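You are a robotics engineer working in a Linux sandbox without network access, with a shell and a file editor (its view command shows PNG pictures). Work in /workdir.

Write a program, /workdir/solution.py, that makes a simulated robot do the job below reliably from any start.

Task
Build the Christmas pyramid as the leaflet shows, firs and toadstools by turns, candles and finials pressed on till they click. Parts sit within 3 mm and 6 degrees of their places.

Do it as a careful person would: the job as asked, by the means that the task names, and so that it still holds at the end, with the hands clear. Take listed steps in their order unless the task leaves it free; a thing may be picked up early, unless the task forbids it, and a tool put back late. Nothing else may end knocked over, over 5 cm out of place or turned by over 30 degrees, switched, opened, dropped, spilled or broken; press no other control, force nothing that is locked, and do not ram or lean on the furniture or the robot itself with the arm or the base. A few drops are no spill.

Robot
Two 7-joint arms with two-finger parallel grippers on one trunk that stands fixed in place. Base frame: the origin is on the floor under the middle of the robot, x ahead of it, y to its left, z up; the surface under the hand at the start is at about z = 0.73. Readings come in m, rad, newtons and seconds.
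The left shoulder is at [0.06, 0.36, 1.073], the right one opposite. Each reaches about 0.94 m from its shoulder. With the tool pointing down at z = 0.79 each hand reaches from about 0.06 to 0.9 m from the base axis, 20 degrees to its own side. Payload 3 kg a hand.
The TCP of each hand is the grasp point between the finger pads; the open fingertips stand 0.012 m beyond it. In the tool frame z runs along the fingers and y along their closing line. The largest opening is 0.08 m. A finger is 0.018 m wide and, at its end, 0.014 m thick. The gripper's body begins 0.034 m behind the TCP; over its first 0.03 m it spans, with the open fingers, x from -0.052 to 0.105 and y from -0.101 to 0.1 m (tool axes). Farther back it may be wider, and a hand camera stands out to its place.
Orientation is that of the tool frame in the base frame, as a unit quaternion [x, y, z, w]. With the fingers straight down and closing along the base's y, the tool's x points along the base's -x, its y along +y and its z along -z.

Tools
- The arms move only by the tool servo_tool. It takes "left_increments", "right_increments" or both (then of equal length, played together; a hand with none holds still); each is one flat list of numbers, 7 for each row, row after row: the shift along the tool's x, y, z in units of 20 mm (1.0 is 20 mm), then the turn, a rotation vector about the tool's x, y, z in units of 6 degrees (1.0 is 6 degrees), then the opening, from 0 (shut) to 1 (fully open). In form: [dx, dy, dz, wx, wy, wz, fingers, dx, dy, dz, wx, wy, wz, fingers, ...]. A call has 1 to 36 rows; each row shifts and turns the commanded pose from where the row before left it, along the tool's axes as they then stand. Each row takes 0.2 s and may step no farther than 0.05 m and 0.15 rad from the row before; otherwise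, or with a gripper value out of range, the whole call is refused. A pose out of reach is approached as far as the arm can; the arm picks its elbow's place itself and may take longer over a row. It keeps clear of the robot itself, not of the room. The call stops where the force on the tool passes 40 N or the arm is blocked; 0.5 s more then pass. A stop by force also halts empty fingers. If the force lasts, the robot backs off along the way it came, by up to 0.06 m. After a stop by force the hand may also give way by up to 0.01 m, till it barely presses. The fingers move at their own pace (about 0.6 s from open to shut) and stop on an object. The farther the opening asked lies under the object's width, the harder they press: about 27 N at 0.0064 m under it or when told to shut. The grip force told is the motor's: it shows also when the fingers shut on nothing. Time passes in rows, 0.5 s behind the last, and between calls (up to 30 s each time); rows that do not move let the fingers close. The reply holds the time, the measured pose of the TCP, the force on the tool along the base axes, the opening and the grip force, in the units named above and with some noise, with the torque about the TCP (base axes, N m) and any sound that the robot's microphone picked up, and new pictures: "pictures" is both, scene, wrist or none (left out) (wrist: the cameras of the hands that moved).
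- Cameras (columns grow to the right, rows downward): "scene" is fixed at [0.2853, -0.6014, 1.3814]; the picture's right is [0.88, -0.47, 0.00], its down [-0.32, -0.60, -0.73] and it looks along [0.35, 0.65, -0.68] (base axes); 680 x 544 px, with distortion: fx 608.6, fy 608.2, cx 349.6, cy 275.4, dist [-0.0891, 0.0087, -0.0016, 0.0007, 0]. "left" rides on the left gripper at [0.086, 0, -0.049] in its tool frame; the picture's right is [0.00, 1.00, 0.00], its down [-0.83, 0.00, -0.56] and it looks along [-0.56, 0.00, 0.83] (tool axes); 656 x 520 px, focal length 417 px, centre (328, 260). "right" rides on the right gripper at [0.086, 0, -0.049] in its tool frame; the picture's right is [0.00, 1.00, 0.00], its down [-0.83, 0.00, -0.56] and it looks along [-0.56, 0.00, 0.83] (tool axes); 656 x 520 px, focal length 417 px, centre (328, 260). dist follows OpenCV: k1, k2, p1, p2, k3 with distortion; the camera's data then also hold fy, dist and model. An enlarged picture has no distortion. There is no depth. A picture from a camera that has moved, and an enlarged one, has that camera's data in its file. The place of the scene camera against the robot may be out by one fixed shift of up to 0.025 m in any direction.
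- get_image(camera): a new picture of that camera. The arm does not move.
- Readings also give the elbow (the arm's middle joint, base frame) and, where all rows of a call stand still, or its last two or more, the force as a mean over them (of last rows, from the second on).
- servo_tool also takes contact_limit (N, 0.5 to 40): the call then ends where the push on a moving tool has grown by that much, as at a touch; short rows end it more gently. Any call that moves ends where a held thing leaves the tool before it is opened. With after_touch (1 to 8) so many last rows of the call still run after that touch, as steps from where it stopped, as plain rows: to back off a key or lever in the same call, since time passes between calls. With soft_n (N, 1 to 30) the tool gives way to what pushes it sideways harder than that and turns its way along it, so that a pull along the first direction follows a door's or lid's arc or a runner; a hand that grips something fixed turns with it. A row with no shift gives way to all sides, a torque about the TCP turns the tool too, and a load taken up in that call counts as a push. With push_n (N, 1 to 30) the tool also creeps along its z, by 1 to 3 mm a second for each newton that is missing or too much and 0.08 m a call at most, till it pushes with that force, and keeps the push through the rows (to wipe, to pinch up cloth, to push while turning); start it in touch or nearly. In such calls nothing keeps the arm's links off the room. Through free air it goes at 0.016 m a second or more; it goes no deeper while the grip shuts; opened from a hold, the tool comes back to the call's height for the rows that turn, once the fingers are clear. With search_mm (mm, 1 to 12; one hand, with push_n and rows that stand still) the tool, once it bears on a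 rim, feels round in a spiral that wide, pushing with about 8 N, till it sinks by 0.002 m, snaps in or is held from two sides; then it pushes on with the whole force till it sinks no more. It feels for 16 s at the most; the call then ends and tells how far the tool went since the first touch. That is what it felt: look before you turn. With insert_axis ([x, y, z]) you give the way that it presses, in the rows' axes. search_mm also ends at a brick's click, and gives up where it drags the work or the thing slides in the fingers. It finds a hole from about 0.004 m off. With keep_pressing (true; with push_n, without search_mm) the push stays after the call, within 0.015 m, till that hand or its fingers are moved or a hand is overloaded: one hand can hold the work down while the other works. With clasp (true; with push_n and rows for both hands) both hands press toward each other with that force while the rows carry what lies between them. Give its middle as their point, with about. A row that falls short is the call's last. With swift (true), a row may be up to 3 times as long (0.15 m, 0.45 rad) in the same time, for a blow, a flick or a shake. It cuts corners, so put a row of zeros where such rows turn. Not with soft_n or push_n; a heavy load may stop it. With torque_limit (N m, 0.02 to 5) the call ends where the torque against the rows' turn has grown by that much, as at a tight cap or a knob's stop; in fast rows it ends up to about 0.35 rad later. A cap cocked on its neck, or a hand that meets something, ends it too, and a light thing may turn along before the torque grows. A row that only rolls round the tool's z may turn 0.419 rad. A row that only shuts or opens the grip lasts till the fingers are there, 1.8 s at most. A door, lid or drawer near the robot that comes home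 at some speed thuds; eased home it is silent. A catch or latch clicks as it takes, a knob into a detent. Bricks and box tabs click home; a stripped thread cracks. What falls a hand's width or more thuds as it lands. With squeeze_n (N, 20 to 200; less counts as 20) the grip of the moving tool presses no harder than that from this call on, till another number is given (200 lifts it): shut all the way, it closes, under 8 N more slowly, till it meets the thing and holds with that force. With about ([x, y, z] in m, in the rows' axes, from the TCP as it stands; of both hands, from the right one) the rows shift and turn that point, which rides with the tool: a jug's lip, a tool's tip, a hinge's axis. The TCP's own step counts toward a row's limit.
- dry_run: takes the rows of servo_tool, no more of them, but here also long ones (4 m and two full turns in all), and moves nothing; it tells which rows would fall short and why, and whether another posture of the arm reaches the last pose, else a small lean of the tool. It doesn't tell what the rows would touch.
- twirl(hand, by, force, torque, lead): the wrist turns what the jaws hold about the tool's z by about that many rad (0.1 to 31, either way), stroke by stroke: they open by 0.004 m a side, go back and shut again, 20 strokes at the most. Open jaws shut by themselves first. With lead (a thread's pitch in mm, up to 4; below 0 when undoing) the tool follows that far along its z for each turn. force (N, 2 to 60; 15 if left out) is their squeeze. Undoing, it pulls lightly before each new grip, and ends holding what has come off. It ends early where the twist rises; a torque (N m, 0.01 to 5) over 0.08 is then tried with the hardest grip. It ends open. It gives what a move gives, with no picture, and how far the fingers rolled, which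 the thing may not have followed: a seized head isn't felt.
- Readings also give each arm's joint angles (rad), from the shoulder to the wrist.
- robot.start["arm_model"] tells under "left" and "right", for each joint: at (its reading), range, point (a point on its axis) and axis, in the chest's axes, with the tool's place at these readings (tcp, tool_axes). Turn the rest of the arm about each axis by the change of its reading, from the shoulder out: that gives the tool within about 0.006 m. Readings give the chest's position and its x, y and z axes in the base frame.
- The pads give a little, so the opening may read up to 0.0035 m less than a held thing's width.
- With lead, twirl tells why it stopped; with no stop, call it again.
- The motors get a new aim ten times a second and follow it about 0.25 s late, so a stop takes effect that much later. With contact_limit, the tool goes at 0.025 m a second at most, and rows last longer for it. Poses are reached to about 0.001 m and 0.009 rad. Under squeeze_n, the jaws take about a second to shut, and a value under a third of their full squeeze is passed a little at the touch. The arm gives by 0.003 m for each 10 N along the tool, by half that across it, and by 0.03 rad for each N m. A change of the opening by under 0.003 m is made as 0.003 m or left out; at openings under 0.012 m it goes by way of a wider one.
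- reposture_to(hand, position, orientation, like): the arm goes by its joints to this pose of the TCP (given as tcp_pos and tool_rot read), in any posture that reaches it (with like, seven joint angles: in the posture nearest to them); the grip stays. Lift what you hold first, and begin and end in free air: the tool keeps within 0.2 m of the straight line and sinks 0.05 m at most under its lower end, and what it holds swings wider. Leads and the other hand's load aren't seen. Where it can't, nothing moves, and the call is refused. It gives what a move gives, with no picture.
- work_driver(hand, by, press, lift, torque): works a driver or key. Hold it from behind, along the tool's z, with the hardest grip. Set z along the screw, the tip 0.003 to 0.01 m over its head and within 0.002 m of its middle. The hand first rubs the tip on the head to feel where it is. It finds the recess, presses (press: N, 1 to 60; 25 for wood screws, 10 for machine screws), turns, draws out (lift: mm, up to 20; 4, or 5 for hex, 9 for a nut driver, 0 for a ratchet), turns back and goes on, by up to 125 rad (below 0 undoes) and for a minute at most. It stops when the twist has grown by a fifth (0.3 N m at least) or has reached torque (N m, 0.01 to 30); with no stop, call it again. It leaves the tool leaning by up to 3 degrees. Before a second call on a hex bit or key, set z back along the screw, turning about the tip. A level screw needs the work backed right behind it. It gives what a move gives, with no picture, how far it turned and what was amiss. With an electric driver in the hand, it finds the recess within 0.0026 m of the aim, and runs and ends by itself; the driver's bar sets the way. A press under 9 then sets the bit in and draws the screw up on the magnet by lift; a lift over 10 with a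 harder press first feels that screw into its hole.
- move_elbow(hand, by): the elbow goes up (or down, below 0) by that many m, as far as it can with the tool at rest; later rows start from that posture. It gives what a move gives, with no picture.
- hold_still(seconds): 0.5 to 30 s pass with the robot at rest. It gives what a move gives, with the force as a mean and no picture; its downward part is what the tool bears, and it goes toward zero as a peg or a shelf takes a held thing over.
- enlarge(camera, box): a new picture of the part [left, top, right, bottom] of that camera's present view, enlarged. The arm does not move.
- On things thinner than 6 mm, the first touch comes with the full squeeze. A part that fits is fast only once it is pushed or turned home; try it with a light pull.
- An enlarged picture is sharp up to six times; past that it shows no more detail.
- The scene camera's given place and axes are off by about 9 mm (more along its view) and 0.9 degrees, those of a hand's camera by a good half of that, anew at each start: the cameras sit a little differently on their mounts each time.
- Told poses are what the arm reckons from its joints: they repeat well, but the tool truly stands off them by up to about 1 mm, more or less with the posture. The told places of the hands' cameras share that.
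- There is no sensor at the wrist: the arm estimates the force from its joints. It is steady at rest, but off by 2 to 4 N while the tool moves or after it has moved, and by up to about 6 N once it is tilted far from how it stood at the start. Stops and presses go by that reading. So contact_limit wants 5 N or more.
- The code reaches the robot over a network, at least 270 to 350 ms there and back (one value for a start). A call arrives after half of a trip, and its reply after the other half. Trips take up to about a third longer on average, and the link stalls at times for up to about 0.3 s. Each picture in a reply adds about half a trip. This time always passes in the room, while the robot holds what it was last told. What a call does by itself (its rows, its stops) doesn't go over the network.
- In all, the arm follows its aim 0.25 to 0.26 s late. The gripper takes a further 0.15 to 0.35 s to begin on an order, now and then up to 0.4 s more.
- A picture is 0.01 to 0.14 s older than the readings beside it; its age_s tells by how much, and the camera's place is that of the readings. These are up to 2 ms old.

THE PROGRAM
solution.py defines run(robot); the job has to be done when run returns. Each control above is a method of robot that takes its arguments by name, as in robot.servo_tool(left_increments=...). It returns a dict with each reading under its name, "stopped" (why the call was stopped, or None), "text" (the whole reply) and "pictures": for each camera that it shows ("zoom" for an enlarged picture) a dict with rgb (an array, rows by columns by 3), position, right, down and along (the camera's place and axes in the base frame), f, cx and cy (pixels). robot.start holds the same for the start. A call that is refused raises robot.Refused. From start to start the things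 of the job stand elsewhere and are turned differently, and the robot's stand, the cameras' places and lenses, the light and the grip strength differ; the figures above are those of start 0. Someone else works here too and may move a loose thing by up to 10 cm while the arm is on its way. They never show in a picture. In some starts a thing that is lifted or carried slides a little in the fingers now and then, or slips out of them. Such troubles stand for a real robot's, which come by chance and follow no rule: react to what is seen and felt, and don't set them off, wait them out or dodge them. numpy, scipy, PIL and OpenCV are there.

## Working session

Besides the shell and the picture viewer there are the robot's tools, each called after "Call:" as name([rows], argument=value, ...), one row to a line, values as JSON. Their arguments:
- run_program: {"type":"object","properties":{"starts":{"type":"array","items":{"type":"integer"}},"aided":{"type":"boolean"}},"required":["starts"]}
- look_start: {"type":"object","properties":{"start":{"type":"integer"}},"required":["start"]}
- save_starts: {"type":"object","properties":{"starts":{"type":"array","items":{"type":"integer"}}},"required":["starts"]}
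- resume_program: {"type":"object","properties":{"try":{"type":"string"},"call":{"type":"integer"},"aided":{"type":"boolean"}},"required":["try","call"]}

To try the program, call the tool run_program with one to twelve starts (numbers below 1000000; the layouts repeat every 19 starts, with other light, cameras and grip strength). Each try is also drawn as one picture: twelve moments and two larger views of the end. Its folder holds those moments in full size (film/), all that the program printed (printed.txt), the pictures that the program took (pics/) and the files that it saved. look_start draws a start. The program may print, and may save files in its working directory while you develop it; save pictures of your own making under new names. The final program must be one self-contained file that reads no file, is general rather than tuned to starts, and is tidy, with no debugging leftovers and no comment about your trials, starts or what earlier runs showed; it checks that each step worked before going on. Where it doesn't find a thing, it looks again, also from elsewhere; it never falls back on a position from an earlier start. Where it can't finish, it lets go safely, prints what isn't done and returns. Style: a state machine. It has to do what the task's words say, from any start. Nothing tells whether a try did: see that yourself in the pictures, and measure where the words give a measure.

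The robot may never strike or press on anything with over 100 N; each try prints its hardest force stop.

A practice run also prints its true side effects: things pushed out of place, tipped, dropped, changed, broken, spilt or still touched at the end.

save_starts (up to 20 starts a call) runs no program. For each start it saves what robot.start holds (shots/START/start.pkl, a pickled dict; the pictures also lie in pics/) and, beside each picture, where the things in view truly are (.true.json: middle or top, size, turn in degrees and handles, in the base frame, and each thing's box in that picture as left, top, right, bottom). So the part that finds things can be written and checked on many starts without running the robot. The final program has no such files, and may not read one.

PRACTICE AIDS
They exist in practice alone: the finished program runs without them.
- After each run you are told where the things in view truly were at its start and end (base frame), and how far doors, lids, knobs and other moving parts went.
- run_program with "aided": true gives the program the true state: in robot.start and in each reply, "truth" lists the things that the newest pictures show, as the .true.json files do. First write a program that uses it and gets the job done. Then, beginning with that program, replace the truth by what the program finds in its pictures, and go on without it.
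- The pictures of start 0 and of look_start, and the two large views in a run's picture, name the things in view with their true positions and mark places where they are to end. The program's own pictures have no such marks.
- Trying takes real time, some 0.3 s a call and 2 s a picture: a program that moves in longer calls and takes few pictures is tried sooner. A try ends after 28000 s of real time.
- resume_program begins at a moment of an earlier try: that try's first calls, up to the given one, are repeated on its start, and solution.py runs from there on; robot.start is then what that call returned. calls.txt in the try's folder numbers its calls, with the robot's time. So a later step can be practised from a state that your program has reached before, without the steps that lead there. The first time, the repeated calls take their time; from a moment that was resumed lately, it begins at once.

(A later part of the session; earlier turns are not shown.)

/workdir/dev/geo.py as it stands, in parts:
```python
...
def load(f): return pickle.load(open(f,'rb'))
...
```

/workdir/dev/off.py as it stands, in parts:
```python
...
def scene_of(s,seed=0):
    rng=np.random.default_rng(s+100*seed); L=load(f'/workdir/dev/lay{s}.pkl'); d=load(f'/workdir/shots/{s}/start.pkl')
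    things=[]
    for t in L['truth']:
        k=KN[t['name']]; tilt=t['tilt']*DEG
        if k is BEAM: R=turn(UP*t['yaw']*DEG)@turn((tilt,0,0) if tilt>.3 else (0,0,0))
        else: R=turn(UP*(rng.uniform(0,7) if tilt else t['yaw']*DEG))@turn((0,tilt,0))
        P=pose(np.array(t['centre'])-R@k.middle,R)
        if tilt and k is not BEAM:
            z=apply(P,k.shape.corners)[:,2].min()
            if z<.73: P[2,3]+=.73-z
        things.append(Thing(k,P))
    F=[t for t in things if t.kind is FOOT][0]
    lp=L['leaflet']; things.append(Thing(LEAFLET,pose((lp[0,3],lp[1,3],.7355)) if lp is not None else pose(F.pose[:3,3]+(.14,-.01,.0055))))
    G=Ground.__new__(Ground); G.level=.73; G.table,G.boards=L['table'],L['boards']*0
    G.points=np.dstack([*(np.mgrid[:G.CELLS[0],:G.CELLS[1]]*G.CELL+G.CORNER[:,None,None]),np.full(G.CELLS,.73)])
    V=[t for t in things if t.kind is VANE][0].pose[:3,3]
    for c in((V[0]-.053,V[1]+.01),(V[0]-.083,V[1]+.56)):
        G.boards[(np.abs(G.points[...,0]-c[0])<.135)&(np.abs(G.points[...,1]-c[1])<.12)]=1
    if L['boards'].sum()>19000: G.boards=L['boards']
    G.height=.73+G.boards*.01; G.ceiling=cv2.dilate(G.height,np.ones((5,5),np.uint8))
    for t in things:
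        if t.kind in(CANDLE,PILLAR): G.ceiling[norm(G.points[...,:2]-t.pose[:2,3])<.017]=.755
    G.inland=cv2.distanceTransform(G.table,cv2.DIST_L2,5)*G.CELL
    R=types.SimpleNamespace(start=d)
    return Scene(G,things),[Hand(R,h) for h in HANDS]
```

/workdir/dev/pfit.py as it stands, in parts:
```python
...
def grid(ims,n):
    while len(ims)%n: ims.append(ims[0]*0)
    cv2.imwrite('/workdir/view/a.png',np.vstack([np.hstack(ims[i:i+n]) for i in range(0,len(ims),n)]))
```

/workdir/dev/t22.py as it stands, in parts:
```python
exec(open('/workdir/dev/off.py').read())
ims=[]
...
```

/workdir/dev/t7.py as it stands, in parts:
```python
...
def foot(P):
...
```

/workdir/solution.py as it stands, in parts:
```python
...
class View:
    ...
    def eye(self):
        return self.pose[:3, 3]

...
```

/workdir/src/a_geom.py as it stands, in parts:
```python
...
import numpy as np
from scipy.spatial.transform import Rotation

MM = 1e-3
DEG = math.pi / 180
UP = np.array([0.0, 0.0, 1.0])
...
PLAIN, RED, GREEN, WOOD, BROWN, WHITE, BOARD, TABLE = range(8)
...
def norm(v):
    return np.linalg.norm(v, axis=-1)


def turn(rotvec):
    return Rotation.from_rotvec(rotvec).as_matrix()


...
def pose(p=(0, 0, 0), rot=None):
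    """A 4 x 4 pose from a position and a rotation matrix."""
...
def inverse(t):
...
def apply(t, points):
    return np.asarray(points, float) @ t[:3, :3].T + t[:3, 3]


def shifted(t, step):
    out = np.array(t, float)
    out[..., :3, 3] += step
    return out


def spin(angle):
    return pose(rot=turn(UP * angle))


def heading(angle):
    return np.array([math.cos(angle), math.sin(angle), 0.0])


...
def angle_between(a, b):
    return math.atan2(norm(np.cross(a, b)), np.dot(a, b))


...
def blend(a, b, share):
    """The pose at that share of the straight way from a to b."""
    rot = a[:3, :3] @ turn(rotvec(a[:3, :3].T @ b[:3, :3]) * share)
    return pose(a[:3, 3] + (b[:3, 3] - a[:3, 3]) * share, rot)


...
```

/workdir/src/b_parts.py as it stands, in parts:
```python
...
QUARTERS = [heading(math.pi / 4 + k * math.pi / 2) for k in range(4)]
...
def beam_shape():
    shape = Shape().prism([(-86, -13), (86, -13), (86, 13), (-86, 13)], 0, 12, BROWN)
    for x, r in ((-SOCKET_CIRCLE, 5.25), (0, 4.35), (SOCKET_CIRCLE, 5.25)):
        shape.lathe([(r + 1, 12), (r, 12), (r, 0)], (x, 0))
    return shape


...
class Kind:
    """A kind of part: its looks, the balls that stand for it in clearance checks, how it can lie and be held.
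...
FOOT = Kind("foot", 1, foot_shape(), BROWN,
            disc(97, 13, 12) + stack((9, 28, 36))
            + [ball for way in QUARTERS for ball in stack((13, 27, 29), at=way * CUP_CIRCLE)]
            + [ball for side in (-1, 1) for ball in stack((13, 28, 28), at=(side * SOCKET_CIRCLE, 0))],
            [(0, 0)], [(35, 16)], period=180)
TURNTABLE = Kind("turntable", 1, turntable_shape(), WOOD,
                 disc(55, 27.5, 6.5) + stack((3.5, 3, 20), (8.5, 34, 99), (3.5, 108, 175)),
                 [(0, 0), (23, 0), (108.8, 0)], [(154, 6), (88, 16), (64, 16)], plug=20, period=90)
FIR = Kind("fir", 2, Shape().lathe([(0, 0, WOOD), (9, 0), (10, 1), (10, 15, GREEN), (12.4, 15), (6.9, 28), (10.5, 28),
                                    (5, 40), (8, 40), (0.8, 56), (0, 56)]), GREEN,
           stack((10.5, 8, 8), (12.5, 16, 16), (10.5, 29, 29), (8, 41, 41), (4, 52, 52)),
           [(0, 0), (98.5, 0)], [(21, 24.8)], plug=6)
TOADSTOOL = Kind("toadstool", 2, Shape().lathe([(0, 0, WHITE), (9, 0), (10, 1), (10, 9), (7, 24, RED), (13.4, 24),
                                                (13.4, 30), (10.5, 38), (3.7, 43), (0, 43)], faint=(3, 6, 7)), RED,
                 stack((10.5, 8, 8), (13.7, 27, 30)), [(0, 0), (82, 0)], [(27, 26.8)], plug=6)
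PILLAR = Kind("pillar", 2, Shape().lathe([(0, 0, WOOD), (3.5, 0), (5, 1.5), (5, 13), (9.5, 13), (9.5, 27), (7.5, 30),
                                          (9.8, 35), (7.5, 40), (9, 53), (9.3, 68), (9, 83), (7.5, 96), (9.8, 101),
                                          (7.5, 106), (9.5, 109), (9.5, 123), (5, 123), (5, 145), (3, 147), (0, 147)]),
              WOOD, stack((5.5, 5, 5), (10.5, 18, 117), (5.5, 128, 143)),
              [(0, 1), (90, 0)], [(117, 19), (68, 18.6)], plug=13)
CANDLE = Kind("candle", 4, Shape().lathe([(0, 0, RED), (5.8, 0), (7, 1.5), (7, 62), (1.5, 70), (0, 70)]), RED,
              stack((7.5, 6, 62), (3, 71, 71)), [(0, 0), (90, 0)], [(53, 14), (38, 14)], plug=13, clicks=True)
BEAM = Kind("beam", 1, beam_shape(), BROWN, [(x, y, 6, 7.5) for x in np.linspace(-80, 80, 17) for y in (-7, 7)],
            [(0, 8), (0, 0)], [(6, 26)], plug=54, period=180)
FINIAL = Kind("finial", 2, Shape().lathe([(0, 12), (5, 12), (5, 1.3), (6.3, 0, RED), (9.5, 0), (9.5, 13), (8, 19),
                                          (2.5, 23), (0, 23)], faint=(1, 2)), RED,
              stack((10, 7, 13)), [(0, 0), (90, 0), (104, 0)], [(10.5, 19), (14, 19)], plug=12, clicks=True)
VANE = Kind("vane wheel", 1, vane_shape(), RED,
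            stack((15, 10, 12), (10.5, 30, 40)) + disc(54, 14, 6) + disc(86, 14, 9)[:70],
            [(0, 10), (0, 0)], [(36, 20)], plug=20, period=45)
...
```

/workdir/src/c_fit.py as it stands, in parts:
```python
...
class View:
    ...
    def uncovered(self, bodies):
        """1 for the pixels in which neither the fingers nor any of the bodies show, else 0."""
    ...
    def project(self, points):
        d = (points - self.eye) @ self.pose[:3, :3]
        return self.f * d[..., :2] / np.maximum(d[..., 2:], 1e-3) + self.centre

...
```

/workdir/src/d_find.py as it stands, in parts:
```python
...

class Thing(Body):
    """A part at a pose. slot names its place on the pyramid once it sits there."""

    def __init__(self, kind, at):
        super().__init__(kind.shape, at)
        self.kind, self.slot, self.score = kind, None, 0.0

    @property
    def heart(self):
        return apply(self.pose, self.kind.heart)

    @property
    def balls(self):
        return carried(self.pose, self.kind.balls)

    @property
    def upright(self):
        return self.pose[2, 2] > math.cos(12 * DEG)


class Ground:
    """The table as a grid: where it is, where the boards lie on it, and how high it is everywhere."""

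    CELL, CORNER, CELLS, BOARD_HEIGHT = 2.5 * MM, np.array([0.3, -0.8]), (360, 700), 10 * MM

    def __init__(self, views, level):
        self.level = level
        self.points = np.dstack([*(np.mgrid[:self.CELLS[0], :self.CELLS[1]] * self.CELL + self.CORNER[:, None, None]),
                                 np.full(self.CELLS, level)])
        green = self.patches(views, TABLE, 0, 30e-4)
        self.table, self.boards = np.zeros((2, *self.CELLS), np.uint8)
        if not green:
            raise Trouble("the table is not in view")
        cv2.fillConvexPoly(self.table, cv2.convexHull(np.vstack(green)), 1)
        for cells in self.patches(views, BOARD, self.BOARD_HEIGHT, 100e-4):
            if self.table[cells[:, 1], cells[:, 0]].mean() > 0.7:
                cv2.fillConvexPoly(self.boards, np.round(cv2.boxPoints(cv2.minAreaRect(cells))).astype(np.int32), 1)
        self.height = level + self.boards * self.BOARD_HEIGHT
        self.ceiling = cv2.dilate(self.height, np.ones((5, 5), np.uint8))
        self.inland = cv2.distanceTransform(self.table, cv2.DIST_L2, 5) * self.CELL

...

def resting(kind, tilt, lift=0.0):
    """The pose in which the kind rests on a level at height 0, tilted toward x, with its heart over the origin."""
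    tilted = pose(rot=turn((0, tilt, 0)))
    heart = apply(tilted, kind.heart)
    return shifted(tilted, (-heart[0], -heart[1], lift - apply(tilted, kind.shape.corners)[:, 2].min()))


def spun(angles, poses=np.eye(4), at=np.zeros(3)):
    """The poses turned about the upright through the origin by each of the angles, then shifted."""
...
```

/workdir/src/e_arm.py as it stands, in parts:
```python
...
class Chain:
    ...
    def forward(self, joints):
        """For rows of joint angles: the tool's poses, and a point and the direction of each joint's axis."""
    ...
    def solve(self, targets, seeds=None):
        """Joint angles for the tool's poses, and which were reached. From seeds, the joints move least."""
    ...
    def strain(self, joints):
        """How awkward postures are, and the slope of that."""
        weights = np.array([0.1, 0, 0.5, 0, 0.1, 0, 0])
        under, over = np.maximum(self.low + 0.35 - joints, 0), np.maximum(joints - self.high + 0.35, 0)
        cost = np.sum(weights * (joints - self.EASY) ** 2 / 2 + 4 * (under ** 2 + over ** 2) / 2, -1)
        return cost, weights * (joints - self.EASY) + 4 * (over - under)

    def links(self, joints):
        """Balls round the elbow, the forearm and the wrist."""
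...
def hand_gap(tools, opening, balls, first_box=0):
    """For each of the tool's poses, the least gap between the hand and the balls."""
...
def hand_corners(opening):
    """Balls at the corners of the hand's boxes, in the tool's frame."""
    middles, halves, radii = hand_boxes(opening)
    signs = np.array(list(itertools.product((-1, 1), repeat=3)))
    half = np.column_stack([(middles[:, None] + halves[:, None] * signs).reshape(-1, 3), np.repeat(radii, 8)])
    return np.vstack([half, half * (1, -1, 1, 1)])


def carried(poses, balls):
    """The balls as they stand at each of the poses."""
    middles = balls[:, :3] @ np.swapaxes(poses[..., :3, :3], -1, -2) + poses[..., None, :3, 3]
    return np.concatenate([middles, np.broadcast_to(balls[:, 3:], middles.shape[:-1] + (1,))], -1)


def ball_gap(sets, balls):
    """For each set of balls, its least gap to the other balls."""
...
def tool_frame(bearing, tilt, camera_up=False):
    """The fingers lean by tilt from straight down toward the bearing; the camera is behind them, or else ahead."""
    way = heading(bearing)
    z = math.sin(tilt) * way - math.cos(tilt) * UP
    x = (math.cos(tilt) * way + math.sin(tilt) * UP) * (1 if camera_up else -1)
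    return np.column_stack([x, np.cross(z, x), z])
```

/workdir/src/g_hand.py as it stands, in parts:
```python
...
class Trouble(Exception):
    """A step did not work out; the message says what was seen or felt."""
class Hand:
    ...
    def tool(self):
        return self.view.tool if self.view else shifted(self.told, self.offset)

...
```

View /workdir/view/a.png

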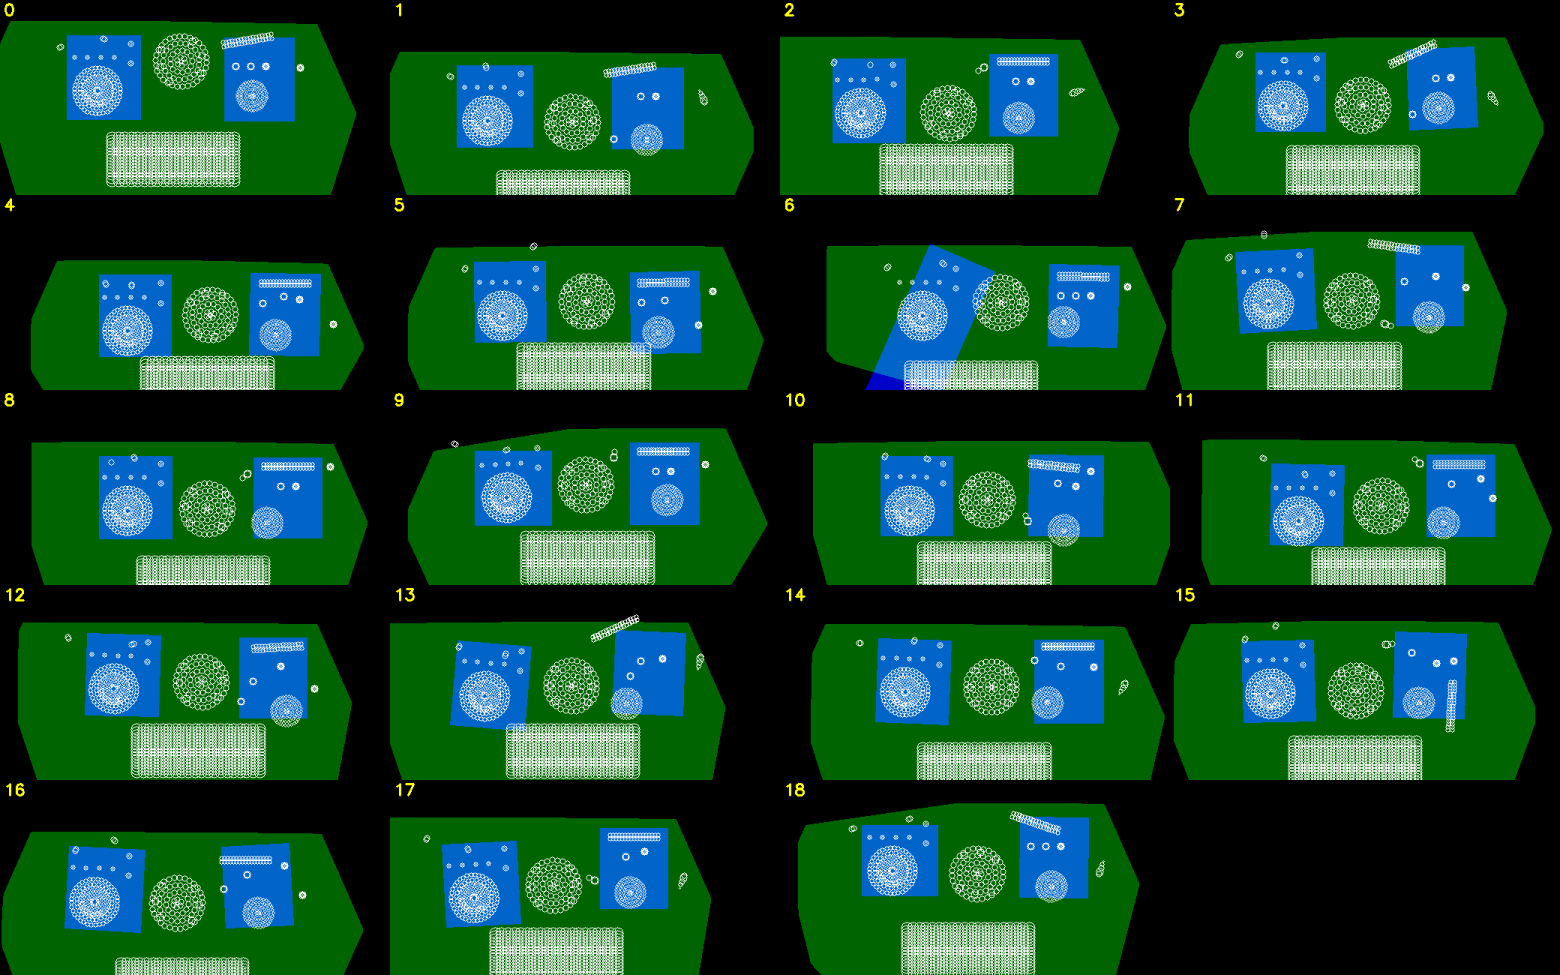

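```bash
cd /workdir && sed -i "s/    if L\['boards'\].sum()>19000/    if s!=6 and L['boards'].sum()>19000/" dev/off.py && export OMP_NUM_THREADS=1 OPENBLAS_NUM_THREADS=1; (python3 dev/t21.py 0,4 > /tmp/l0 2>&1 & python3 dev/t21.py 6,16 > /tmp/l1 2>&1; wait); cat /tmp/l0 /tmp/l1
```

```text
foot 36; turntable 40; fir 34; toadstool 35; pillar 49; candle 65; beam 30; finial 72; vane wheel 10; 
0 [0.605 0.054] -> [0.59 0.03]
   0 pilR0.0/0 pilR0.0/0 canR0.1/15 canL0.1/15 canR0.1/15 canL0.1/15 beaL0.1/15 finR2.9/90 finX vanR0.0/0 10s
   30 pilR0.0/0 pilR0.0/0 canR0.1/15 canR0.1/15 canR0.1/15 canR0.1/15 beaL0.1/15 finL3.0/90 finR4.6/90 vanR0.0/0 10s
   60 pilR0.0/0 pilR0.0/0 canR0.1/15 canR0.1/15 canR0.1/15 canL0.1/15 beaL0.1/15 finL2.7/90 finR3.9/90 vanR0.0/0 10s
   90 pilR0.0/0 pilL0.0/0 canR0.1/15 canL0.1/15 canR0.1/15 canR0.1/15 beaL0.1/15 finR2.7/90 finX vanR0.0/0 8s
   120 pilR0.0/0 pilR0.0/0 canR0.1/15 canR0.1/15 canL0.1/15 canR0.2/15 beaL0.1/15 finR2.7/90 finX vanR0.0/0 10s
   150 pilR0.0/0 pilR0.0/0 canL0.1/15 canR0.1/15 canR0.1/15 canR0.1/15 beaL0.1/15 finR2.8/90 finR4.5/90 vanR0.0/0 10s
4 [0.8   0.151] -> [0.73 0.13]
   0 pilL0.0/0 pilL0.1/15 canL0.1/15 canL0.1/15 canL0.4/45 canR0.5/45 beaL0.1/15 finR2.9/90 finR4.3/75 vanR0.1/15 7s
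   30 pilL0.0/0 pilR0.0/0 canL0.1/15 canR0.1/15 canL0.2/30 canX beaL0.1/15 finR3.2/90 finX vanR0.1/15 7s
   60 pilL0.0/0 pilR0.0/0 canR0.1/15 canL0.2/15 canR0.4/45 canX beaL0.1/15 finR2.9/90 finX vanR0.1/15 8s
   90 pilL0.0/0 pilR0.1/15 canR0.1/15 canL0.1/15 canL0.2/15 canX beaL0.1/15 finR2.7/90 finR3.7/90 vanR0.1/15 7s
   120 pilL0.0/0 pilL0.1/15 canR0.1/15 canL0.1/15 canR0.1/15 canX beaL0.1/15 finR3.1/90 finR3.4/90 vanR0.1/15 9s
   150 pilL0.0/0 pilL0.1/15 canR0.1/15 canL0.1/15 canL0.1/15 canL0.6/30 beaL0.1/15 finR2.8/90 finR3.5/90 vanR0.1/15 8s
foot 36; turntable 40; fir 34; toadstool 35; pillar 49; candle 65; beam 30; finial 72; vane wheel 10; 
6 [0.759 0.187] -> [0.68 0.18]
   0 pilL0.0/0 pilL0.0/0 canL0.1/15 canL0.1/15 canL0.1/15 canL0.1/15 beaL0.0/15 finR2.9/90 finX vanR0.1/15 10s
   30 pilL0.0/0 pilL0.0/0 canL0.1/15 canL0.1/15 canL0.1/15 canR0.1/15 beaL0.0/15 finL2.8/90 finX vanR0.1/15 11s
   60 pilL0.0/0 pilL0.0/0 canL0.1/15 canL0.1/15 canL0.1/15 canL0.2/15 beaL0.1/15 finL2.7/90 finX vanR0.1/15 9s
   90 pilL0.0/0 pilL0.0/0 canL0.1/15 canL0.1/15 canR0.1/15 canL0.1/15 beaL0.1/15 finL2.7/90 finX vanR0.1/15 9s
   120 pilL0.0/0 pilL0.0/0 canL0.1/15 canR0.1/15 canR0.1/15 canL0.1/15 beaL0.1/15 finL2.8/90 finX vanR0.1/15 10s
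   150 pilL0.0/0 pilL0.0/0 canL0.1/15 canL0.1/15 canL0.1/15 canL0.1/15 beaL0.1/15 finR3.0/90 finX vanR0.1/15 9s
16 [0.811 0.041] -> [0.69 0.04]
   0 pilR0.0/0 pilL0.0/0 canR0.1/15 canR0.1/15 canR0.2/15 canL0.5/45 beaL0.1/15 finR2.9/90 finL4.3/45 vanR0.0/0 6s
   30 pilR0.0/0 pilL0.0/0 canR0.1/15 canR0.1/15 canR0.2/15 canR0.4/15 beaL0.1/15 finR3.2/90 finL4.1/45 vanR0.0/0 8s
   60 pilR0.0/0 pilL0.0/0 canR0.1/15 canR0.1/15 canR0.1/15 canX beaL0.1/15 finR2.9/90 finL3.4/45 vanR0.0/0 9s
   90 pilR0.0/0 pilL0.0/0 canR0.1/15 canR0.1/15 canL0.8/45 canR0.9/45 beaL0.1/15 finR2.7/90 finL3.4/45 vanR0.0/0 7s
   120 pilR0.0/0 pilR0.0/0 canR0.1/15 canR0.1/15 canL0.5/45 canX beaL0.1/15 finR2.9/90 finL3.5/45 vanR0.0/0 8s
   150 pilR0.0/0 pilL0.0/0 canR0.1/15 canR0.1/15 canL0.2/30 canL1.2/45 beaL0.1/15 finR2.8/90 finR4.1/45 vanR0.0/0 5s
```

```bash
cd /workdir && python3 - <<'E'
p='src/b_parts.py'; s=open(p).read()
s=s.replace('''BEAM = Kind("beam", 1, beam_shape(), BROWN, [(x, y, 6, 7.5) for x in np.linspace(-80, 80, 17) for y in (-7, 7)],
''','''BEAM = Kind("beam", 1, beam_shape(), BROWN,
            [(x, y, z, 4) for x in np.linspace(-82.5, 82.5, 30) for y in (-9.5, 0, 9.5) for z in (3.7, 8.3)],
''')
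s=s.replace("[(10.5, 19), (14, 19)], plug=12","[(13.5, 19), (15.5, 19)], plug=12")
open(p,'w').write(s)
p='src/e_arm.py'; s=open(p).read()
s=s.replace("weights = np.array([0.1, 0, 0.5, 0, 0.1, 0, 0])","weights = np.array([0.1, 0, 0.5, 0, 0.1, 0, 0.02])")
open(p,'w').write(s)
p='src/d_find.py'; s=open(p).read()
a=s.index('class Thing'); b=s.index('def resting')
s=s[:a]+'''class Thing(Body):
    """A part at a pose. Once it sits on the pyramid, slot is its place there."""

    def __init__(self, kind, at):
        super().__init__(kind.shape, at)
        self.kind, self.slot, self.score, self.troubles = kind, None, 0.0, 0

    @property
    def heart(self):
        return apply(self.pose, self.kind.heart)

    @property
    def balls(self):
        return carried(self.pose, self.kind.balls)

    @property
    def upright(self):
        return self.pose[2, 2] > math.cos(12 * DEG)


class Ground:
    """The table as a grid: where it is, where the boards lie on it, and how high it is everywhere."""

    CELL, CORNER, CELLS = 2.5 * MM, np.array([0.3, -0.8]), (360, 700)
    LEVEL, BOARD_SIZE, HOLDER_HEIGHT = 0.73, np.array([0.27, 0.24, 0.01]), 14 * MM

    def __init__(self, views):
        self.points = np.dstack([*(np.mgrid[:self.CELLS[0], :self.CELLS[1]] * self.CELL + self.CORNER[:, None, None]),
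                                 np.full(self.CELLS, self.LEVEL)])
        green = cv2.morphologyEx(np.uint8(self.looks(views, 0, [])[..., TABLE] > 0.45), cv2.MORPH_OPEN, np.ones((4, 4)))
        _, labels, stats, _ = cv2.connectedComponentsWithStats(green)
        cells = np.argwhere(green & (stats[labels, cv2.CC_STAT_AREA] * self.CELL ** 2 > 30e-4))
        if not len(cells):
            raise Trouble("the table is not in view")
        self.table, self.boards = np.zeros((2, *self.CELLS), np.uint8)
        cv2.fillConvexPoly(self.table, cv2.convexHull(cells[:, ::-1].astype(np.int32)), 1)
        looks = self.looks(views, self.BOARD_SIZE[2], [])
        for _ in range(2):
            self.add_board(np.where(self.boards, -1, looks[..., BOARD] - looks[..., TABLE] - 0.5 * (self.table == 0)))
        self.points[..., 2] += self.boards * self.BOARD_SIZE[2]
        self.ceiling = cv2.dilate(self.points[..., 2].copy(), np.ones((3, 3)))
        self.inland = cv2.distanceTransform(self.table, cv2.DIST_L2, 5) * self.CELL

    def looks(self, views, lift, bodies):
        """For each cell, how likely each colour is there, as a mean of the views that show it."""
        votes, seen = np.zeros((*self.CELLS, 8), np.float32), np.zeros((*self.CELLS, 1), np.float32)
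        for view in views:
            pixels = view.project(self.points + UP * lift).astype(np.float32)
            shown = cv2.remap(view.uncovered(bodies), pixels, None, cv2.INTER_NEAREST)[..., None]
            votes += shown * cv2.remap(view.colours, pixels, None, cv2.INTER_NEAREST)
            seen += shown
        return votes / np.maximum(seen, 1)

    def add_board(self, blue):
        size, best = tuple(np.round(self.BOARD_SIZE[1::-1] / self.CELL).astype(int)), (0.2, None)
        for angle in np.arange(-20, 20.1, 1.0):
            turning = cv2.getRotationMatrix2D((self.CELLS[1] / 2, self.CELLS[0] / 2), angle, 1)
            means = cv2.blur(cv2.warpAffine(blue.astype(np.float32), turning, self.CELLS[::-1]), size)
            _, score, _, place = cv2.minMaxLoc(means)
            if score > best[0]:
                corners = cv2.boxPoints((tuple(np.subtract(place, 0.5)), tuple(map(float, np.subtract(size, 1))), 0))
                best = score, cv2.transform(corners[None], cv2.invertAffineTransform(turning))
        if best[1] is not None:
            cv2.fillConvexPoly(self.boards, np.round(best[1] * 16).astype(np.int32), 1, shift=4)

    def add_holders(self, views, things):
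        """Raises the ceiling over the wooden rails and holders that are fixed to the boards."""
        wood = np.uint8(self.looks(views, 8 * MM, things)[..., WOOD] > 0.6) & self.boards
        for thing in things:
            if thing.kind in (CANDLE, PILLAR, VANE) and thing.upright:
                wood[norm(self.points[..., :2] - thing.pose[:2, 3]) < 11 * MM] = 1
        wood = cv2.dilate(cv2.morphologyEx(wood & self.boards, cv2.MORPH_OPEN, np.ones((2, 2))), np.ones((3, 3)))
        self.ceiling[wood > 0] = self.LEVEL + self.BOARD_SIZE[2] + self.HOLDER_HEIGHT

    def spots(self, pitch, near=None, within=0.0):
        """Points on the table and the boards at about that pitch; all of them, or those near a point."""
        step = max(1, round(pitch / self.CELL))
        points = self.points[::step, ::step][self.table[::step, ::step] > 0]
        return points if near is None else points[norm(points[:, :2] - near[:2]) < within]

    def flat(self, points):
        """How far each point is from the nearest step or edge."""
        steps = cv2.morphologyEx(np.float32(self.ceiling), cv2.MORPH_GRADIENT, np.ones((3, 3))) > MM
        return self.read(cv2.distanceTransform(self.table & ~steps, cv2.DIST_L2, 5), points) * self.CELL

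    def read(self, grid, points):
        cells = np.clip(np.round((points[..., :2] - self.CORNER) / self.CELL), 0, np.array(self.CELLS) - 1).astype(int)
        return grid[cells[..., 0], cells[..., 1]]

    def gap(self, sets):
        """For each set of balls, its least gap to the table or a board."""
        return np.min(sets[..., 2] - sets[..., 3] - self.read(self.ceiling, sets), -1)


'''+s[b:]
open(p,'w').write(s)
E
cat > src/f_plan.py <<'E'


# ------------------------------------------------------------------ planning

FINGER_ROOM, LETTING_GO, TRAVEL_GAP = 6 * MM, 4 * MM, 16 * MM


@functools.lru_cache(maxsize=None)
def grasps(kind):
    """The ways to hold a kind: the tool's poses in its frame, its widths between the pads, and costs."""
    rows = []

    def add(point, rot, width, cost):
        rows.append((pose(point - rot[:, 2] * 3 * MM, rot), width, cost))

    leans = [(0, False)] + list(itertools.product(np.arange(15, 140, 15) * DEG, (False, True)))
    for rank, (height, width) in enumerate(kind.grips):
        for lean, camera_up in leans:
            rot, cost = tool_frame(0, lean, camera_up), 0.4 * rank + 0.5 * lean ** 2
            if kind is FOOT:
                for k in range(24 * (lean < 40 * DEG)):
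                    add(UP * (height + 4 * MM * math.sin(lean)), tool_frame(k * 15 * DEG, lean, camera_up), width, cost)
            elif kind is BEAM:
                for along in (-60, -45, -30, 0, 30) * int(lean < 50 * DEG):
                    add(np.array([along * MM, 0, height + 5 * MM + 4 * MM * math.sin(lean)]), rot, width, cost)
            else:
                add(UP * height, rot, width, cost)
                if lean > 20 * DEG and len(kind.rests) > 1:
                    add(np.array([-4.5 * MM, 0, height]), rot, width, cost + 0.3)
    if kind is FINIAL:
        for out in (0, 4.5 * MM):
            add(np.array([-out, 0, 11.5 * MM]), np.array([[0, 0, 1.0], [1, 0, 0], [0, 1, 0]]), 23 * MM, 2)
    rows = [row for row in rows if hand_gap(row[0][None], row[1] + 2 * FINGER_ROOM, kind.balls)[0] > -0.5 * MM]
    return [np.array(column) for column in zip(*rows)]


class Way:
    """How a hand holds a part at one place: the tool's pose, and its posture when it hovers over that by rise."""

    def __init__(self, hand, tool, width, rise, joints, cost):
        self.hand, self.tool, self.width, self.rise, self.joints, self.cost = hand, tool, width, rise, joints, cost


class Goal:
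    """A pose to bring a part to: a slot of the pyramid, or a free spot. twist is the turntable's turn before that."""

    def __init__(self, at, slot=None, cost=0.0, twist=0.0):
        self.pose, self.slot, self.cost, self.twist = at, slot, cost, twist


class Carry:
    """A thing, how it is picked up, and how it is set down at a goal."""

    def __init__(self, thing, pick, goal, place, later=0.0):
        self.thing, self.pick, self.goal, self.place = thing, pick, goal, place
        self.cost = pick.cost + place.cost + goal.cost + later + thing.troubles


class Scene:
    """What stands on the table, and how the hands can get about in it."""

    def __init__(self, ground, things):
        self.ground, self.things = ground, things

    def all(self, kind):
        return [thing for thing in self.things if thing.kind is kind]

    def balls(self, without=()):
        return np.vstack([np.zeros((0, 4))] + [thing.balls for thing in self.things if thing not in without])

    def hand_room(self, tools, opening, balls):
        """The least gap between the hand at each pose and the ground or the balls."""
        return np.minimum(self.ground.gap(carried(tools, hand_corners(opening))), hand_gap(tools, opening, balls))

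    def room(self, sets, balls):
        return np.minimum(self.ground.gap(sets), ball_gap(sets, balls))

    def ways(self, hand, thing, at, room, after=None):
        """The best way for each grasp of the thing at that pose, by its number; room is left beside each pad.

        With after, only the grasps of those ways are tried.
        """
        kind, balls, chain = thing.kind, self.balls([thing]), hand.chain
        holds, widths, costs = grasps(kind)
        numbers = np.arange(len(holds)) if after is None else np.array(list(after), int)
        if norm(at[:3, 3] - chain.points[0]) > 1.03 or not len(numbers):
            return {}
        spins = np.array([0, math.pi])
        if kind not in (FOOT, BEAM):
            at = spin(math.atan2(at[1, 2], at[0, 2])) @ pose(rot=turn((0, angle_between(UP, at[:3, 2]), 0))) \
                + pose(at[:3, 3]) - np.eye(4)
            spins = np.arange(24) * 15 * DEG
        which = np.repeat(numbers, len(spins))
        tools = at @ spun(np.resize(spins, len(which)), holds[which])
        keep = np.flatnonzero((tools[:, 2, 2] < 0.05) & (np.abs(tools[:, 2, 1]) < (0.8 if kind is BEAM else 0.4)))
        own = carried(at, kind.balls)
        rises = np.maximum(np.max(own[:, 2] + own[:, 3]) + 35 * MM - tools[:, 2, 3], max(kind.plug + 25 * MM, 50 * MM))
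        gaps = np.full(len(tools), 0.1)
        for share in (0, 0.25, 0.5, 0.75, 1):
            for width in np.unique(widths[which[keep]]):
                same = keep[widths[which[keep]] == width]
                raised = shifted(tools[same], np.outer(rises[same] * share, UP))
                gaps[same] = np.minimum(gaps[same], self.hand_room(raised, width + 2 * room, balls) - 4 * MM * share)
            keep = keep[gaps[keep] > 0]
        if not len(keep):
            return {}
        low, reached = chain.solve(tools[keep])
        keep, low = keep[reached], low[reached]
        if not len(keep):
            return {}
        high, reached = chain.solve(shifted(tools[keep], np.outer(rises[keep], UP)), low)
        reached &= np.minimum(self.room(chain.links(low), balls), self.room(chain.links(high), balls)) > 5 * MM
        before = hand.joints if after is None else np.array([after[g].joints for g in which[keep]])
        total = (costs[which[keep]] / 2 + np.maximum(chain.strain(low)[0], chain.strain(high)[0])
                 + 2 * np.maximum(1 - gaps[keep] / (7 * MM), 0) ** 2 + 3 * tools[keep, 2, 1] ** 2
                 + 0.06 * norm(high - before))
        return {which[k]: Way(hand, tools[k], widths[which[k]], rises[k], high[i], total[i])
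                for i in np.argsort(-total) for k in [keep[i]] if reached[i]}

    def carries(self, hands, things, goals):
        """All ways to take one of the things to one of the goals in one grasp, the best first."""
        found = []
        for hand in hands:
            for thing in things:
                picks = self.ways(hand, thing, thing.pose, FINGER_ROOM)
                for goal in goals:
                    places = self.ways(hand, thing, goal.pose, LETTING_GO, picks)
                    found += [Carry(thing, picks[g], goal, place) for g, place in places.items()]
        return sorted(found, key=lambda carry: carry.cost)

    def relays(self, hands, thing, goals):
        """Ways to set the thing down on a free spot from which one more grasp takes it to a goal, the best first."""
        picks = {hand: self.ways(hand, thing, thing.pose, FINGER_ROOM) for hand in hands}
        ends = {hand: {} for hand in hands}
        for hand, goal in itertools.product(hands, goals):
            for g, way in self.ways(hand, thing, goal.pose, LETTING_GO).items():
                ends[hand][g] = min(way, ends[hand].get(g, way), key=lambda item: item.cost)
        kind, found = thing.kind, []
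        rests = [resting(kind, 0)] * (kind in (FIR, TOADSTOOL, CANDLE, FINIAL, VANE))
        if kind is not VANE and not (rests and thing.upright):
            rests += list(spun(np.arange(8) * 45 * DEG, resting(kind, kind.rests[-1 if kind is TURNTABLE else 1][0])))
        for spot, rest in itertools.product(self.free_spots(thing) if any(picks.values()) else (), rests):
            goal = Goal(shifted(rest, spot), cost=norm(spot - thing.heart))
            firsts = [(picks[hand][g], way) for hand in hands
                      for g, way in self.ways(hand, thing, goal.pose, LETTING_GO, picks[hand]).items()]
            seconds = [way.cost + ends[hand][g].cost for hand in (hands if firsts else ())
                       for g, way in self.ways(hand, thing, goal.pose, FINGER_ROOM, ends[hand]).items()]
            found += [Carry(thing, pick, goal, place, min(seconds, default=20)) for pick, place in firsts]
        return sorted(found, key=lambda carry: carry.cost)

    def elbow_room(self, spots, thing):
        """How far the spots are from all other things, seen from above."""
        balls = self.balls([thing])
        return np.array([np.min(norm(balls[:, :2] - spot[:2]) - balls[:, 3], initial=1) for spot in spots])

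    def free_spots(self, thing, count=4):
        """Level spots, apart from each other, with room for the thing and a hand."""
        size, chosen = thing.kind.size, []
        spots = self.ground.spots(15 * MM)
        spots = spots[(self.ground.flat(spots) > size + 12 * MM) & (spots[:, 0] < 0.9)
                      & (self.ground.read(self.ground.inland, spots) > size + 35 * MM)]
        room = self.elbow_room(spots, thing) - size
        worth = np.minimum(room, 0.08) - 0.25 * norm(spots[:, :2] - (0.3, thing.heart[1] / 2))
        for k in np.argsort(-worth):
            if room[k] > 20 * MM and len(chosen) < count and all(norm(spots[k] - spot) > 0.11 for spot in chosen):
                chosen.append(spots[k])
        return chosen

    def building_spot(self, foot, hands):
        """Where the foot should stand: on the bare table, clear of everything, in easy reach of both arms."""
        spots = self.ground.spots(10 * MM, foot.pose[:3, 3], 0.2)
        spots = spots[(self.ground.flat(spots) > 0.104) & (self.ground.read(self.ground.inland, spots) > 0.112)
                      & (spots[:, 2] == Ground.LEVEL)]
        room = self.elbow_room(spots, foot) - 0.096
        left, right = (norm(spots[:, :2] - hand.chain.points[0, :2]) for hand in hands)
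        cost = 0.4 * left + 0.6 * right + 1.5 * np.maximum(0.04 - room, 0)
        return spots[np.argmin(np.where(room > 8 * MM, cost, 9))] if np.any(room > 8 * MM) else foot.pose[:3, 3]

    def clearances(self, hand, joints, balls):
        """For rows of joint angles: the tool's poses, and the least gap of the arm, the hand and its load."""
        tools = hand.chain.forward(joints)[0]
        gaps = np.minimum(self.hand_room(tools, hand.opening, balls), self.room(hand.chain.links(joints), balls))
        if hand.load:
            gaps = np.minimum(gaps, self.room(carried(tools @ hand.grasp, hand.load.kind.balls), balls))
        return tools, gaps

    def passable(self, hand, a, b, balls, ends, end_gaps):
        """Whether the arm can go straight from posture to posture. Near the route's ends, smaller gaps will do."""
        count = 3 + int(np.abs(b - a) @ (0.7, 0.7, 0.4, 0.5, 0.3, 0.3, 0.13) / 0.02)
        shares = np.linspace(0, 1, count)[:, None]
        points = hand.chain.forward(a + (b - a) * shares)[0][:, :3, 3]
        line = points[0] + (points[-1] - points[0]) * shares
        if points[:, 2].min() < line[:, 2].min() - 0.035 or norm(points - line).max() > 0.15:
            return False
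        for part in np.array_split(np.arange(count), 1 + count // 10):
            gaps = self.clearances(hand, a + (b - a) * shares[part], balls)[1]
            eased = end_gaps - 2 * MM + 0.12 * norm(points[part, None] - ends)
            if np.any(gaps < np.minimum(TRAVEL_GAP, eased.min(1))):
                return False
        return True

    def route(self, hand, goal, others, barred=()):
        """The postures through which the arm gets to the goal posture, or None."""
        balls = np.vstack([self.balls([hand.load])] + [other.balls() for other in others])
        nodes = np.array([hand.joints, goal])
        tools, end_gaps = self.clearances(hand, nodes, balls)
        seeds = [hand.joints + (goal - hand.joints) * share for share in (0, 1, 0.25, 0.5, 0.75)]
        middles = hand.chain.forward(seeds)[0]
        middles[2:, :3, 3] = [blend(*tools, share)[:3, 3] for share in (0.25, 0.5, 0.75)]
        lifts = [(0, 0, 0.04), (0, 0, 0.09), (0, 0, 0.15), (-0.03, 0, 0.22), (-0.12, 0, 0.12), (-0.12, 0, 0.28)]
        nodes = np.vstack([nodes, hand.chain.solve([shifted(middles, lift) for lift in lifts], seeds * len(lifts))[0]])
        points = hand.chain.forward(nodes)[0][:, :3, 3]
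        costs = 0.5 + np.abs(nodes[:, None] - nodes).max(2) + 2 * norm(points[:, None] - points)
        costs[:, 2:][:, self.clearances(hand, nodes[2:], balls)[1] < end_gaps.min() - 2 * MM] += 5
        costs[0, [k for k, node in enumerate(nodes) if any(np.allclose(node, bar) for bar in barred)]] = np.inf
        open_edges = set()
        for _ in range(150):
            lengths, before = dijkstra(costs, indices=0, return_predecessors=True)
            if np.isinf(lengths[1]):
                break
            path = [1]
            while path[0]:
                path.insert(0, before[path[0]])
            for edge in zip(path, path[1:]):
                if edge not in open_edges and not self.passable(hand, *nodes[list(edge)], balls, points[:2], end_gaps):
                    costs[edge] = np.inf
                    break
                open_edges.add(edge)
            else:
                return nodes[path[1:]]
        return None
E
sed -i 's/^from scipy.spatial.transform import Rotation/from scipy.sparse.csgraph import dijkstra\nfrom scipy.spatial.transform import Rotation/' src/a_geom.py
python3 - <<'E'
p='/workdir/dev/off.py'; s=open(p).read()
s=s.replace("G.height=.73+G.boards*.01; G.ceiling=cv2.dilate(G.height,np.ones((5,5),np.uint8))","G.points[...,2]+=G.boards*.01; G.ceiling=cv2.dilate(G.points[...,2].copy(),np.ones((3,3),np.uint8))")
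open(p,'w').write(s)
E
cat > dev/t21.py <<'E'
exec(open('/workdir/dev/off.py').read())
def setq(h,q): h.joints=q; h.told=h.chain.forward(q)[0][0]; h.view=None
def park(h): setq(h,h.chain.solve(pose((0.36,0.5*h.side,1.1),tool_frame(0,0)))[0][0])
def go(S,H,h,q):
    t0=time.time(); r=S.route(h,q,[o for o in H if o is not h]); RT.append(time.time()-t0); setq(h,q); return '?' if r is None else str(len(r))
def do(S,H,c,out,tag):
    h=c.pick.hand
    for o in H:
        if o is not h: park(o)
    h.opening=c.pick.width+.012; a=go(S,H,h,c.pick.joints); h.load=c.thing; h.grasp=inverse(c.pick.tool)@c.thing.pose; h.opening=c.pick.width
    b=go(S,H,h,c.place.joints); c.thing.pose=c.place.tool@h.grasp; h.load=None
    out.append('%s%s%.1f/%d/%d:%s%s'%(tag,h.name[0].upper(),c.cost,round(angle_between(-UP,c.pick.tool[:3,2])/DEG),round(angle_between(-UP,c.place.tool[:3,2])/DEG),a,b))
for s in map(int,sys.argv[1].split(',')):
  for yaw in map(int,sys.argv[2].split(',')):
    S,H=scene_of(s,int(sys.argv[3])); F=S.all(FOOT)[0]; t0=time.time(); out=[]; RT=[]
    for h in H: park(h)
    c=S.carries(H,[F],[Goal(pose(S.building_spot(F,H))@spin(yaw*DEG))])
    if c: do(S,H,c[0],out,'F')
    else: out.append('FX')
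    T=S.all(TURNTABLE)[0]; fig=[pose(heading(a)*.035+UP*.052+F.pose[:3,3]) for a in np.arange(8)*45*DEG]
    for kind,slots in((TURNTABLE,[UP*.024]),(FIR,0),(TOADSTOOL,0),(FIR,0),(TOADSTOOL,0),(PILLAR,[(.072,0,.025),(-.072,0,.025)]),(CANDLE,[q*.076+UP*.026 for q in QUARTERS]),(BEAM,[UP*.148]),(FINIAL,[(.072,0,.16),(-.072,0,.16)]),(VANE,[UP*.184])):
        goals=[Goal(F.pose@pose(x)) for x in slots] if slots else [Goal(x) for x in fig]; n=0
        while goals:
            loose=[t for t in S.all(kind) if not t.slot]; c=S.carries(H,loose,goals); r=[]
            if not c or c[0].cost>4.5: r=sorted(sum((S.relays(H,t,goals) for t in loose[:2]),[]),key=lambda c:c.cost)
            if r and n<2 and (not c or r[0].cost<c[0].cost+.5): do(S,H,r[0],out,'~'+kind.name[:2]); n+=1; continue
            if not c:
                out.append(kind.name[:3]+'X'*len(goals if slots else[1]))
                for t,g in zip(loose,goals if slots else goals[:1]): t.pose=g.pose; t.slot=1
                break
            do(S,H,c[0],out,kind.name[:3]); c[0].thing.slot=1; goals.remove(c[0].goal); n=0
            if not slots: S.things.remove(c[0].thing); break
    print(s,yaw,' '.join(out),'%.0fs route %.1f max %.1f'%(time.time()-t0,sum(RT),max(RT)),flush=True)
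E
export OMP_NUM_THREADS=1 OPENBLAS_NUM_THREADS=1; (python3 dev/t21.py 0,2,4,6,8,10,12,14,16,18 170 0 > /tmp/l0 2>&1 & python3 dev/t21.py 1,3,5,7,9,11,13,15,17 170 0 > /tmp/l1 2>&1; wait); cat /tmp/l0 /tmp/l1
```

```text
0 170 FL0.2/0/0:11 turL0.1/0/0:21 firL1.2/30/30:21 toaL0.6/30/30:12 firL1.1/30/30:11 toaL0.6/30/30:11 pilL0.1/0/0:21 pilL0.2/0/0:11 canR0.3/15/15:12 canR0.2/15/15:12 canL0.4/15/15:22 canL0.4/15/15:22 beaL0.3/15/15:22 finR2.8/0/90:12 finR3.9/14/90:22 vanR0.2/0/0:22 14s route 1.4 max 0.2
2 170 FL0.3/15/15:21 turL0.1/0/0:21 firL1.2/30/30:21 toaL0.6/30/30:11 firL2.4/24/75:12 ~toL4.6/23/23:22 toaL0.9/52/30:23 pilR0.1/0/0:11 pilR0.1/0/0:11 canR0.3/15/15:22 canR0.3/15/15:12 canR0.3/30/30:22 canL0.7/30/30:22 beaL0.3/15/15:12 finR0.8/0/0:12 finR2.7/21/75:22 vanR0.2/0/0:22 11s route 1.5 max 0.2
4 170 FL0.2/0/0:21 turL0.1/15/15:21 firL1.2/30/30:21 toaL0.8/30/30:23 firL1.3/30/30:21 toaL0.7/30/30:11 pilL0.2/15/15:21 pilL0.2/15/15:11 canL0.2/15/15:23 canR0.3/15/15:12 canR0.3/30/30:12 canL0.4/15/15:22 beaL0.3/15/15:12 finR2.8/0/90:12 finR3.5/15/75:22 vanR0.3/15/15:12 13s route 1.8 max 0.3
6 170 FL0.2/0/0:11 turL0.1/0/0:21 firL1.1/30/30:21 toaL0.6/30/30:12 firL1.2/30/30:11 toaL0.6/30/30:11 pilL0.1/0/0:21 pilL0.2/0/0:11 canL0.3/15/15:22 canL0.3/15/15:32 canR0.3/15/15:12 canR0.5/30/30:12 beaL0.3/15/15:12 finR2.8/0/90:12 finX vanR0.2/15/15:22 12s route 1.4 max 0.2
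8 170 FL0.3/0/0:21 turL0.2/15/15:21 firL1.1/30/30:11 toaL0.6/30/30:11 firL1.0/30/30:11 toaX pilL0.1/0/0:21 pilL0.1/0/0:11 canL0.3/15/15:23 canL0.3/15/15:22 canR0.3/15/15:12 canR0.3/15/15:11 beaL0.3/15/15:12 finR0.8/0/0:12 finL3.2/0/90:22 vanR0.2/15/15:12 11s route 1.3 max 0.2
10 170 FL0.3/0/0:11 turL0.2/15/15:21 firL1.1/30/30:11 toaL0.7/30/30:11 firL1.0/30/30:11 toaX pilL0.1/0/0:21 pilL0.1/0/0:11 canL0.3/15/15:22 canR0.3/15/15:12 canR0.3/15/15:11 canL0.4/15/15:22 beaL0.3/15/15:12 finR2.7/15/90:12 finR2.7/21/75:22 vanR0.2/15/15:12 15s route 1.7 max 0.3
12 170 FL0.3/0/0:11 turL0.2/0/0:21 firL1.2/30/30:21 toaL0.6/30/30:11 firL1.1/30/30:11 toaL0.7/30/30:11 pilL0.2/0/0:21 pilL0.1/0/0:11 canL0.3/15/15:13 canR0.3/15/15:12 canR0.2/15/15:12 canL0.4/15/15:22 beaL0.2/15/15:12 finR3.5/14/90:12 ~fiR6.4/0/0:21 finR2.9/0/90:12 vanR0.2/15/15:22 15s route 1.5 max 0.2
14 170 FL0.3/0/0:11 turL0.1/0/0:21 firL1.1/30/30:11 toaL0.6/30/30:11 ~fiL4.4/9/9:11 firL2.3/39/60:12 toaL0.6/30/30:11 pilL0.2/0/0:21 pilL0.1/0/0:11 canL0.3/15/15:22 canL0.3/15/15:22 canR0.3/15/15:12 canR0.2/15/15:11 beaL0.3/15/15:12 finR2.9/0/90:12 finR3.8/14/90:22 vanR0.2/0/0:22 12s route 1.1 max 0.1
16 170 FL0.4/15/15:21 turL0.2/15/15:21 firL1.1/30/30:11 toaL0.6/30/30:11 firL1.1/30/30:11 toaL0.5/30/30:11 pilL0.2/0/0:21 pilR0.2/0/0:11 canR0.3/15/15:22 canR0.3/15/15:12 canR0.4/15/15:12 canL0.6/30/30:22 beaL0.3/15/15:12 finR2.7/0/90:12 finR3.0/0/90:22 vanR0.2/0/0:22 9s route 0.9 max 0.1
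18 170 FL0.2/0/0:11 turL0.1/0/0:21 firL1.2/30/30:11 toaL0.6/30/30:12 firL2.4/24/75:12 toaL0.8/30/30:21 pilL0.1/0/0:21 pilL0.1/0/0:11 canL0.3/15/15:13 canR0.3/15/15:12 canR0.2/15/15:12 canL0.4/15/15:22 beaL0.3/15/15:12 finR2.5/15/90:12 finR3.9/14/90:22 vanR0.2/0/0:22 11s route 1.3 max 0.2
1 170 FL0.4/15/15:21 turL0.2/15/15:21 firL1.1/30/30:11 toaL0.6/30/30:11 firL2.4/25/75:12 toaL0.7/30/30:22 pilL0.2/15/15:21 pilL0.2/15/15:21 canR0.3/15/15:12 canR0.3/15/15:22 canR0.3/15/15:12 canL0.5/30/30:22 beaL0.3/15/15:12 finR2.9/0/90:12 finX vanR0.2/0/0:22 9s route 1.2 max 0.1
3 170 FL0.3/0/0:21 turL0.1/0/0:21 firL1.1/30/30:11 toaL0.6/30/30:11 firL2.5/24/75:12 toaL0.8/30/30:21 pilL0.2/0/0:21 pilL0.1/0/0:11 canL0.3/15/15:23 canR0.3/15/15:12 canR0.2/15/15:12 canL0.4/15/15:22 beaL2.1/15/15:22 finR3.5/14/90:12 ~fiR6.3/0/0:21 finR2.8/0/90:12 vanR0.2/0/0:22 14s route 1.5 max 0.2
5 170 FL0.2/0/0:11 turL0.1/15/15:21 firL1.2/30/30:11 toaL0.6/30/30:11 firL1.2/30/30:11 toaL0.6/30/30:11 pilL0.2/0/0:21 pilL0.1/0/0:11 canL0.2/15/15:22 canR0.3/15/15:12 canR0.2/15/15:12 canL0.4/15/15:22 beaL0.3/15/15:12 finR2.6/11/75:12 finR3.0/1/90:22 vanR0.2/0/0:22 11s route 1.5 max 0.3
7 170 FL0.3/0/0:21 turL0.1/0/0:21 firL1.2/30/30:21 toaL0.6/30/30:11 firL1.2/30/30:11 toaX pilL0.2/0/0:21 pilL0.1/0/0:11 canL0.2/15/15:22 canR0.3/15/15:12 canR0.2/15/15:12 canL0.4/15/15:22 beaL2.1/15/15:12 finR2.9/1/90:12 finR3.1/1/90:22 vanR0.2/0/0:22 13s route 1.5 max 0.2
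9 170 FL0.2/0/0:11 turL0.1/0/0:21 firL1.2/30/30:21 toaL0.6/30/30:11 firL1.1/30/30:11 toaL2.1/7/75:22 pilL0.2/0/0:21 pilL0.2/15/15:11 canL0.2/15/15:22 canL0.3/15/15:22 canR0.3/15/15:12 canR0.4/30/30:11 beaL0.3/15/15:12 finR2.6/15/90:12 finR4.3/14/90:22 vanR0.3/15/15:22 10s route 1.2 max 0.2
11 170 FL0.3/0/0:11 turL0.2/15/15:21 firL1.1/30/30:11 toaL0.6/30/30:11 firL1.1/30/30:11 toaX pilL0.2/0/0:21 pilL0.2/0/0:11 canR0.3/15/15:12 canR0.3/15/15:12 canL0.3/15/15:22 canL0.3/15/15:32 beaL0.3/15/15:12 finR2.6/0/90:12 finR3.0/0/90:22 vanR0.2/15/15:22 10s route 1.3 max 0.2
13 170 FL0.3/0/0:21 turL0.1/0/0:21 firL1.2/30/30:21 toaL0.6/30/30:11 firL2.5/39/60:12 toaL0.6/30/30:11 pilL0.2/0/0:21 pilR0.2/15/15:11 canR0.2/15/15:22 canR0.2/15/15:12 canR0.4/30/30:22 canL0.5/30/30:22 beaX finR2.7/33/60:12 finR3.2/0/90:22 vanR0.2/0/0:22 10s route 1.0 max 0.1
15 170 FL0.2/0/0:21 turL0.1/0/0:21 firL1.1/30/30:11 toaL0.6/30/30:11 firL1.0/30/30:11 ~toL2.4/7/7:21 toaL1.0/37/45:11 pilL0.2/0/0:21 pilL0.2/0/0:11 canR0.3/15/15:12 canR0.2/15/15:12 canR0.4/30/30:22 canL0.4/15/15:22 beaL2.1/15/15:11 finR2.7/21/75:12 finR3.0/0/90:22 vanR0.2/0/0:22 13s route 1.2 max 0.2
17 170 FR0.3/0/0:21 turL0.2/0/0:11 firL1.2/30/30:11 toaL0.6/30/30:11 firL2.7/24/75:12 toaL1.1/40/45:11 pilR0.2/0/0:11 pilR0.1/0/0:11 canR0.3/15/15:22 canR0.2/15/15:12 canR0.3/30/30:12 canL1.0/45/45:23 beaL0.3/15/15:22 finR2.7/0/90:12 finR3.0/0/90:22 vanR0.2/0/0:22 10s route 1.8 max 0.6
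```

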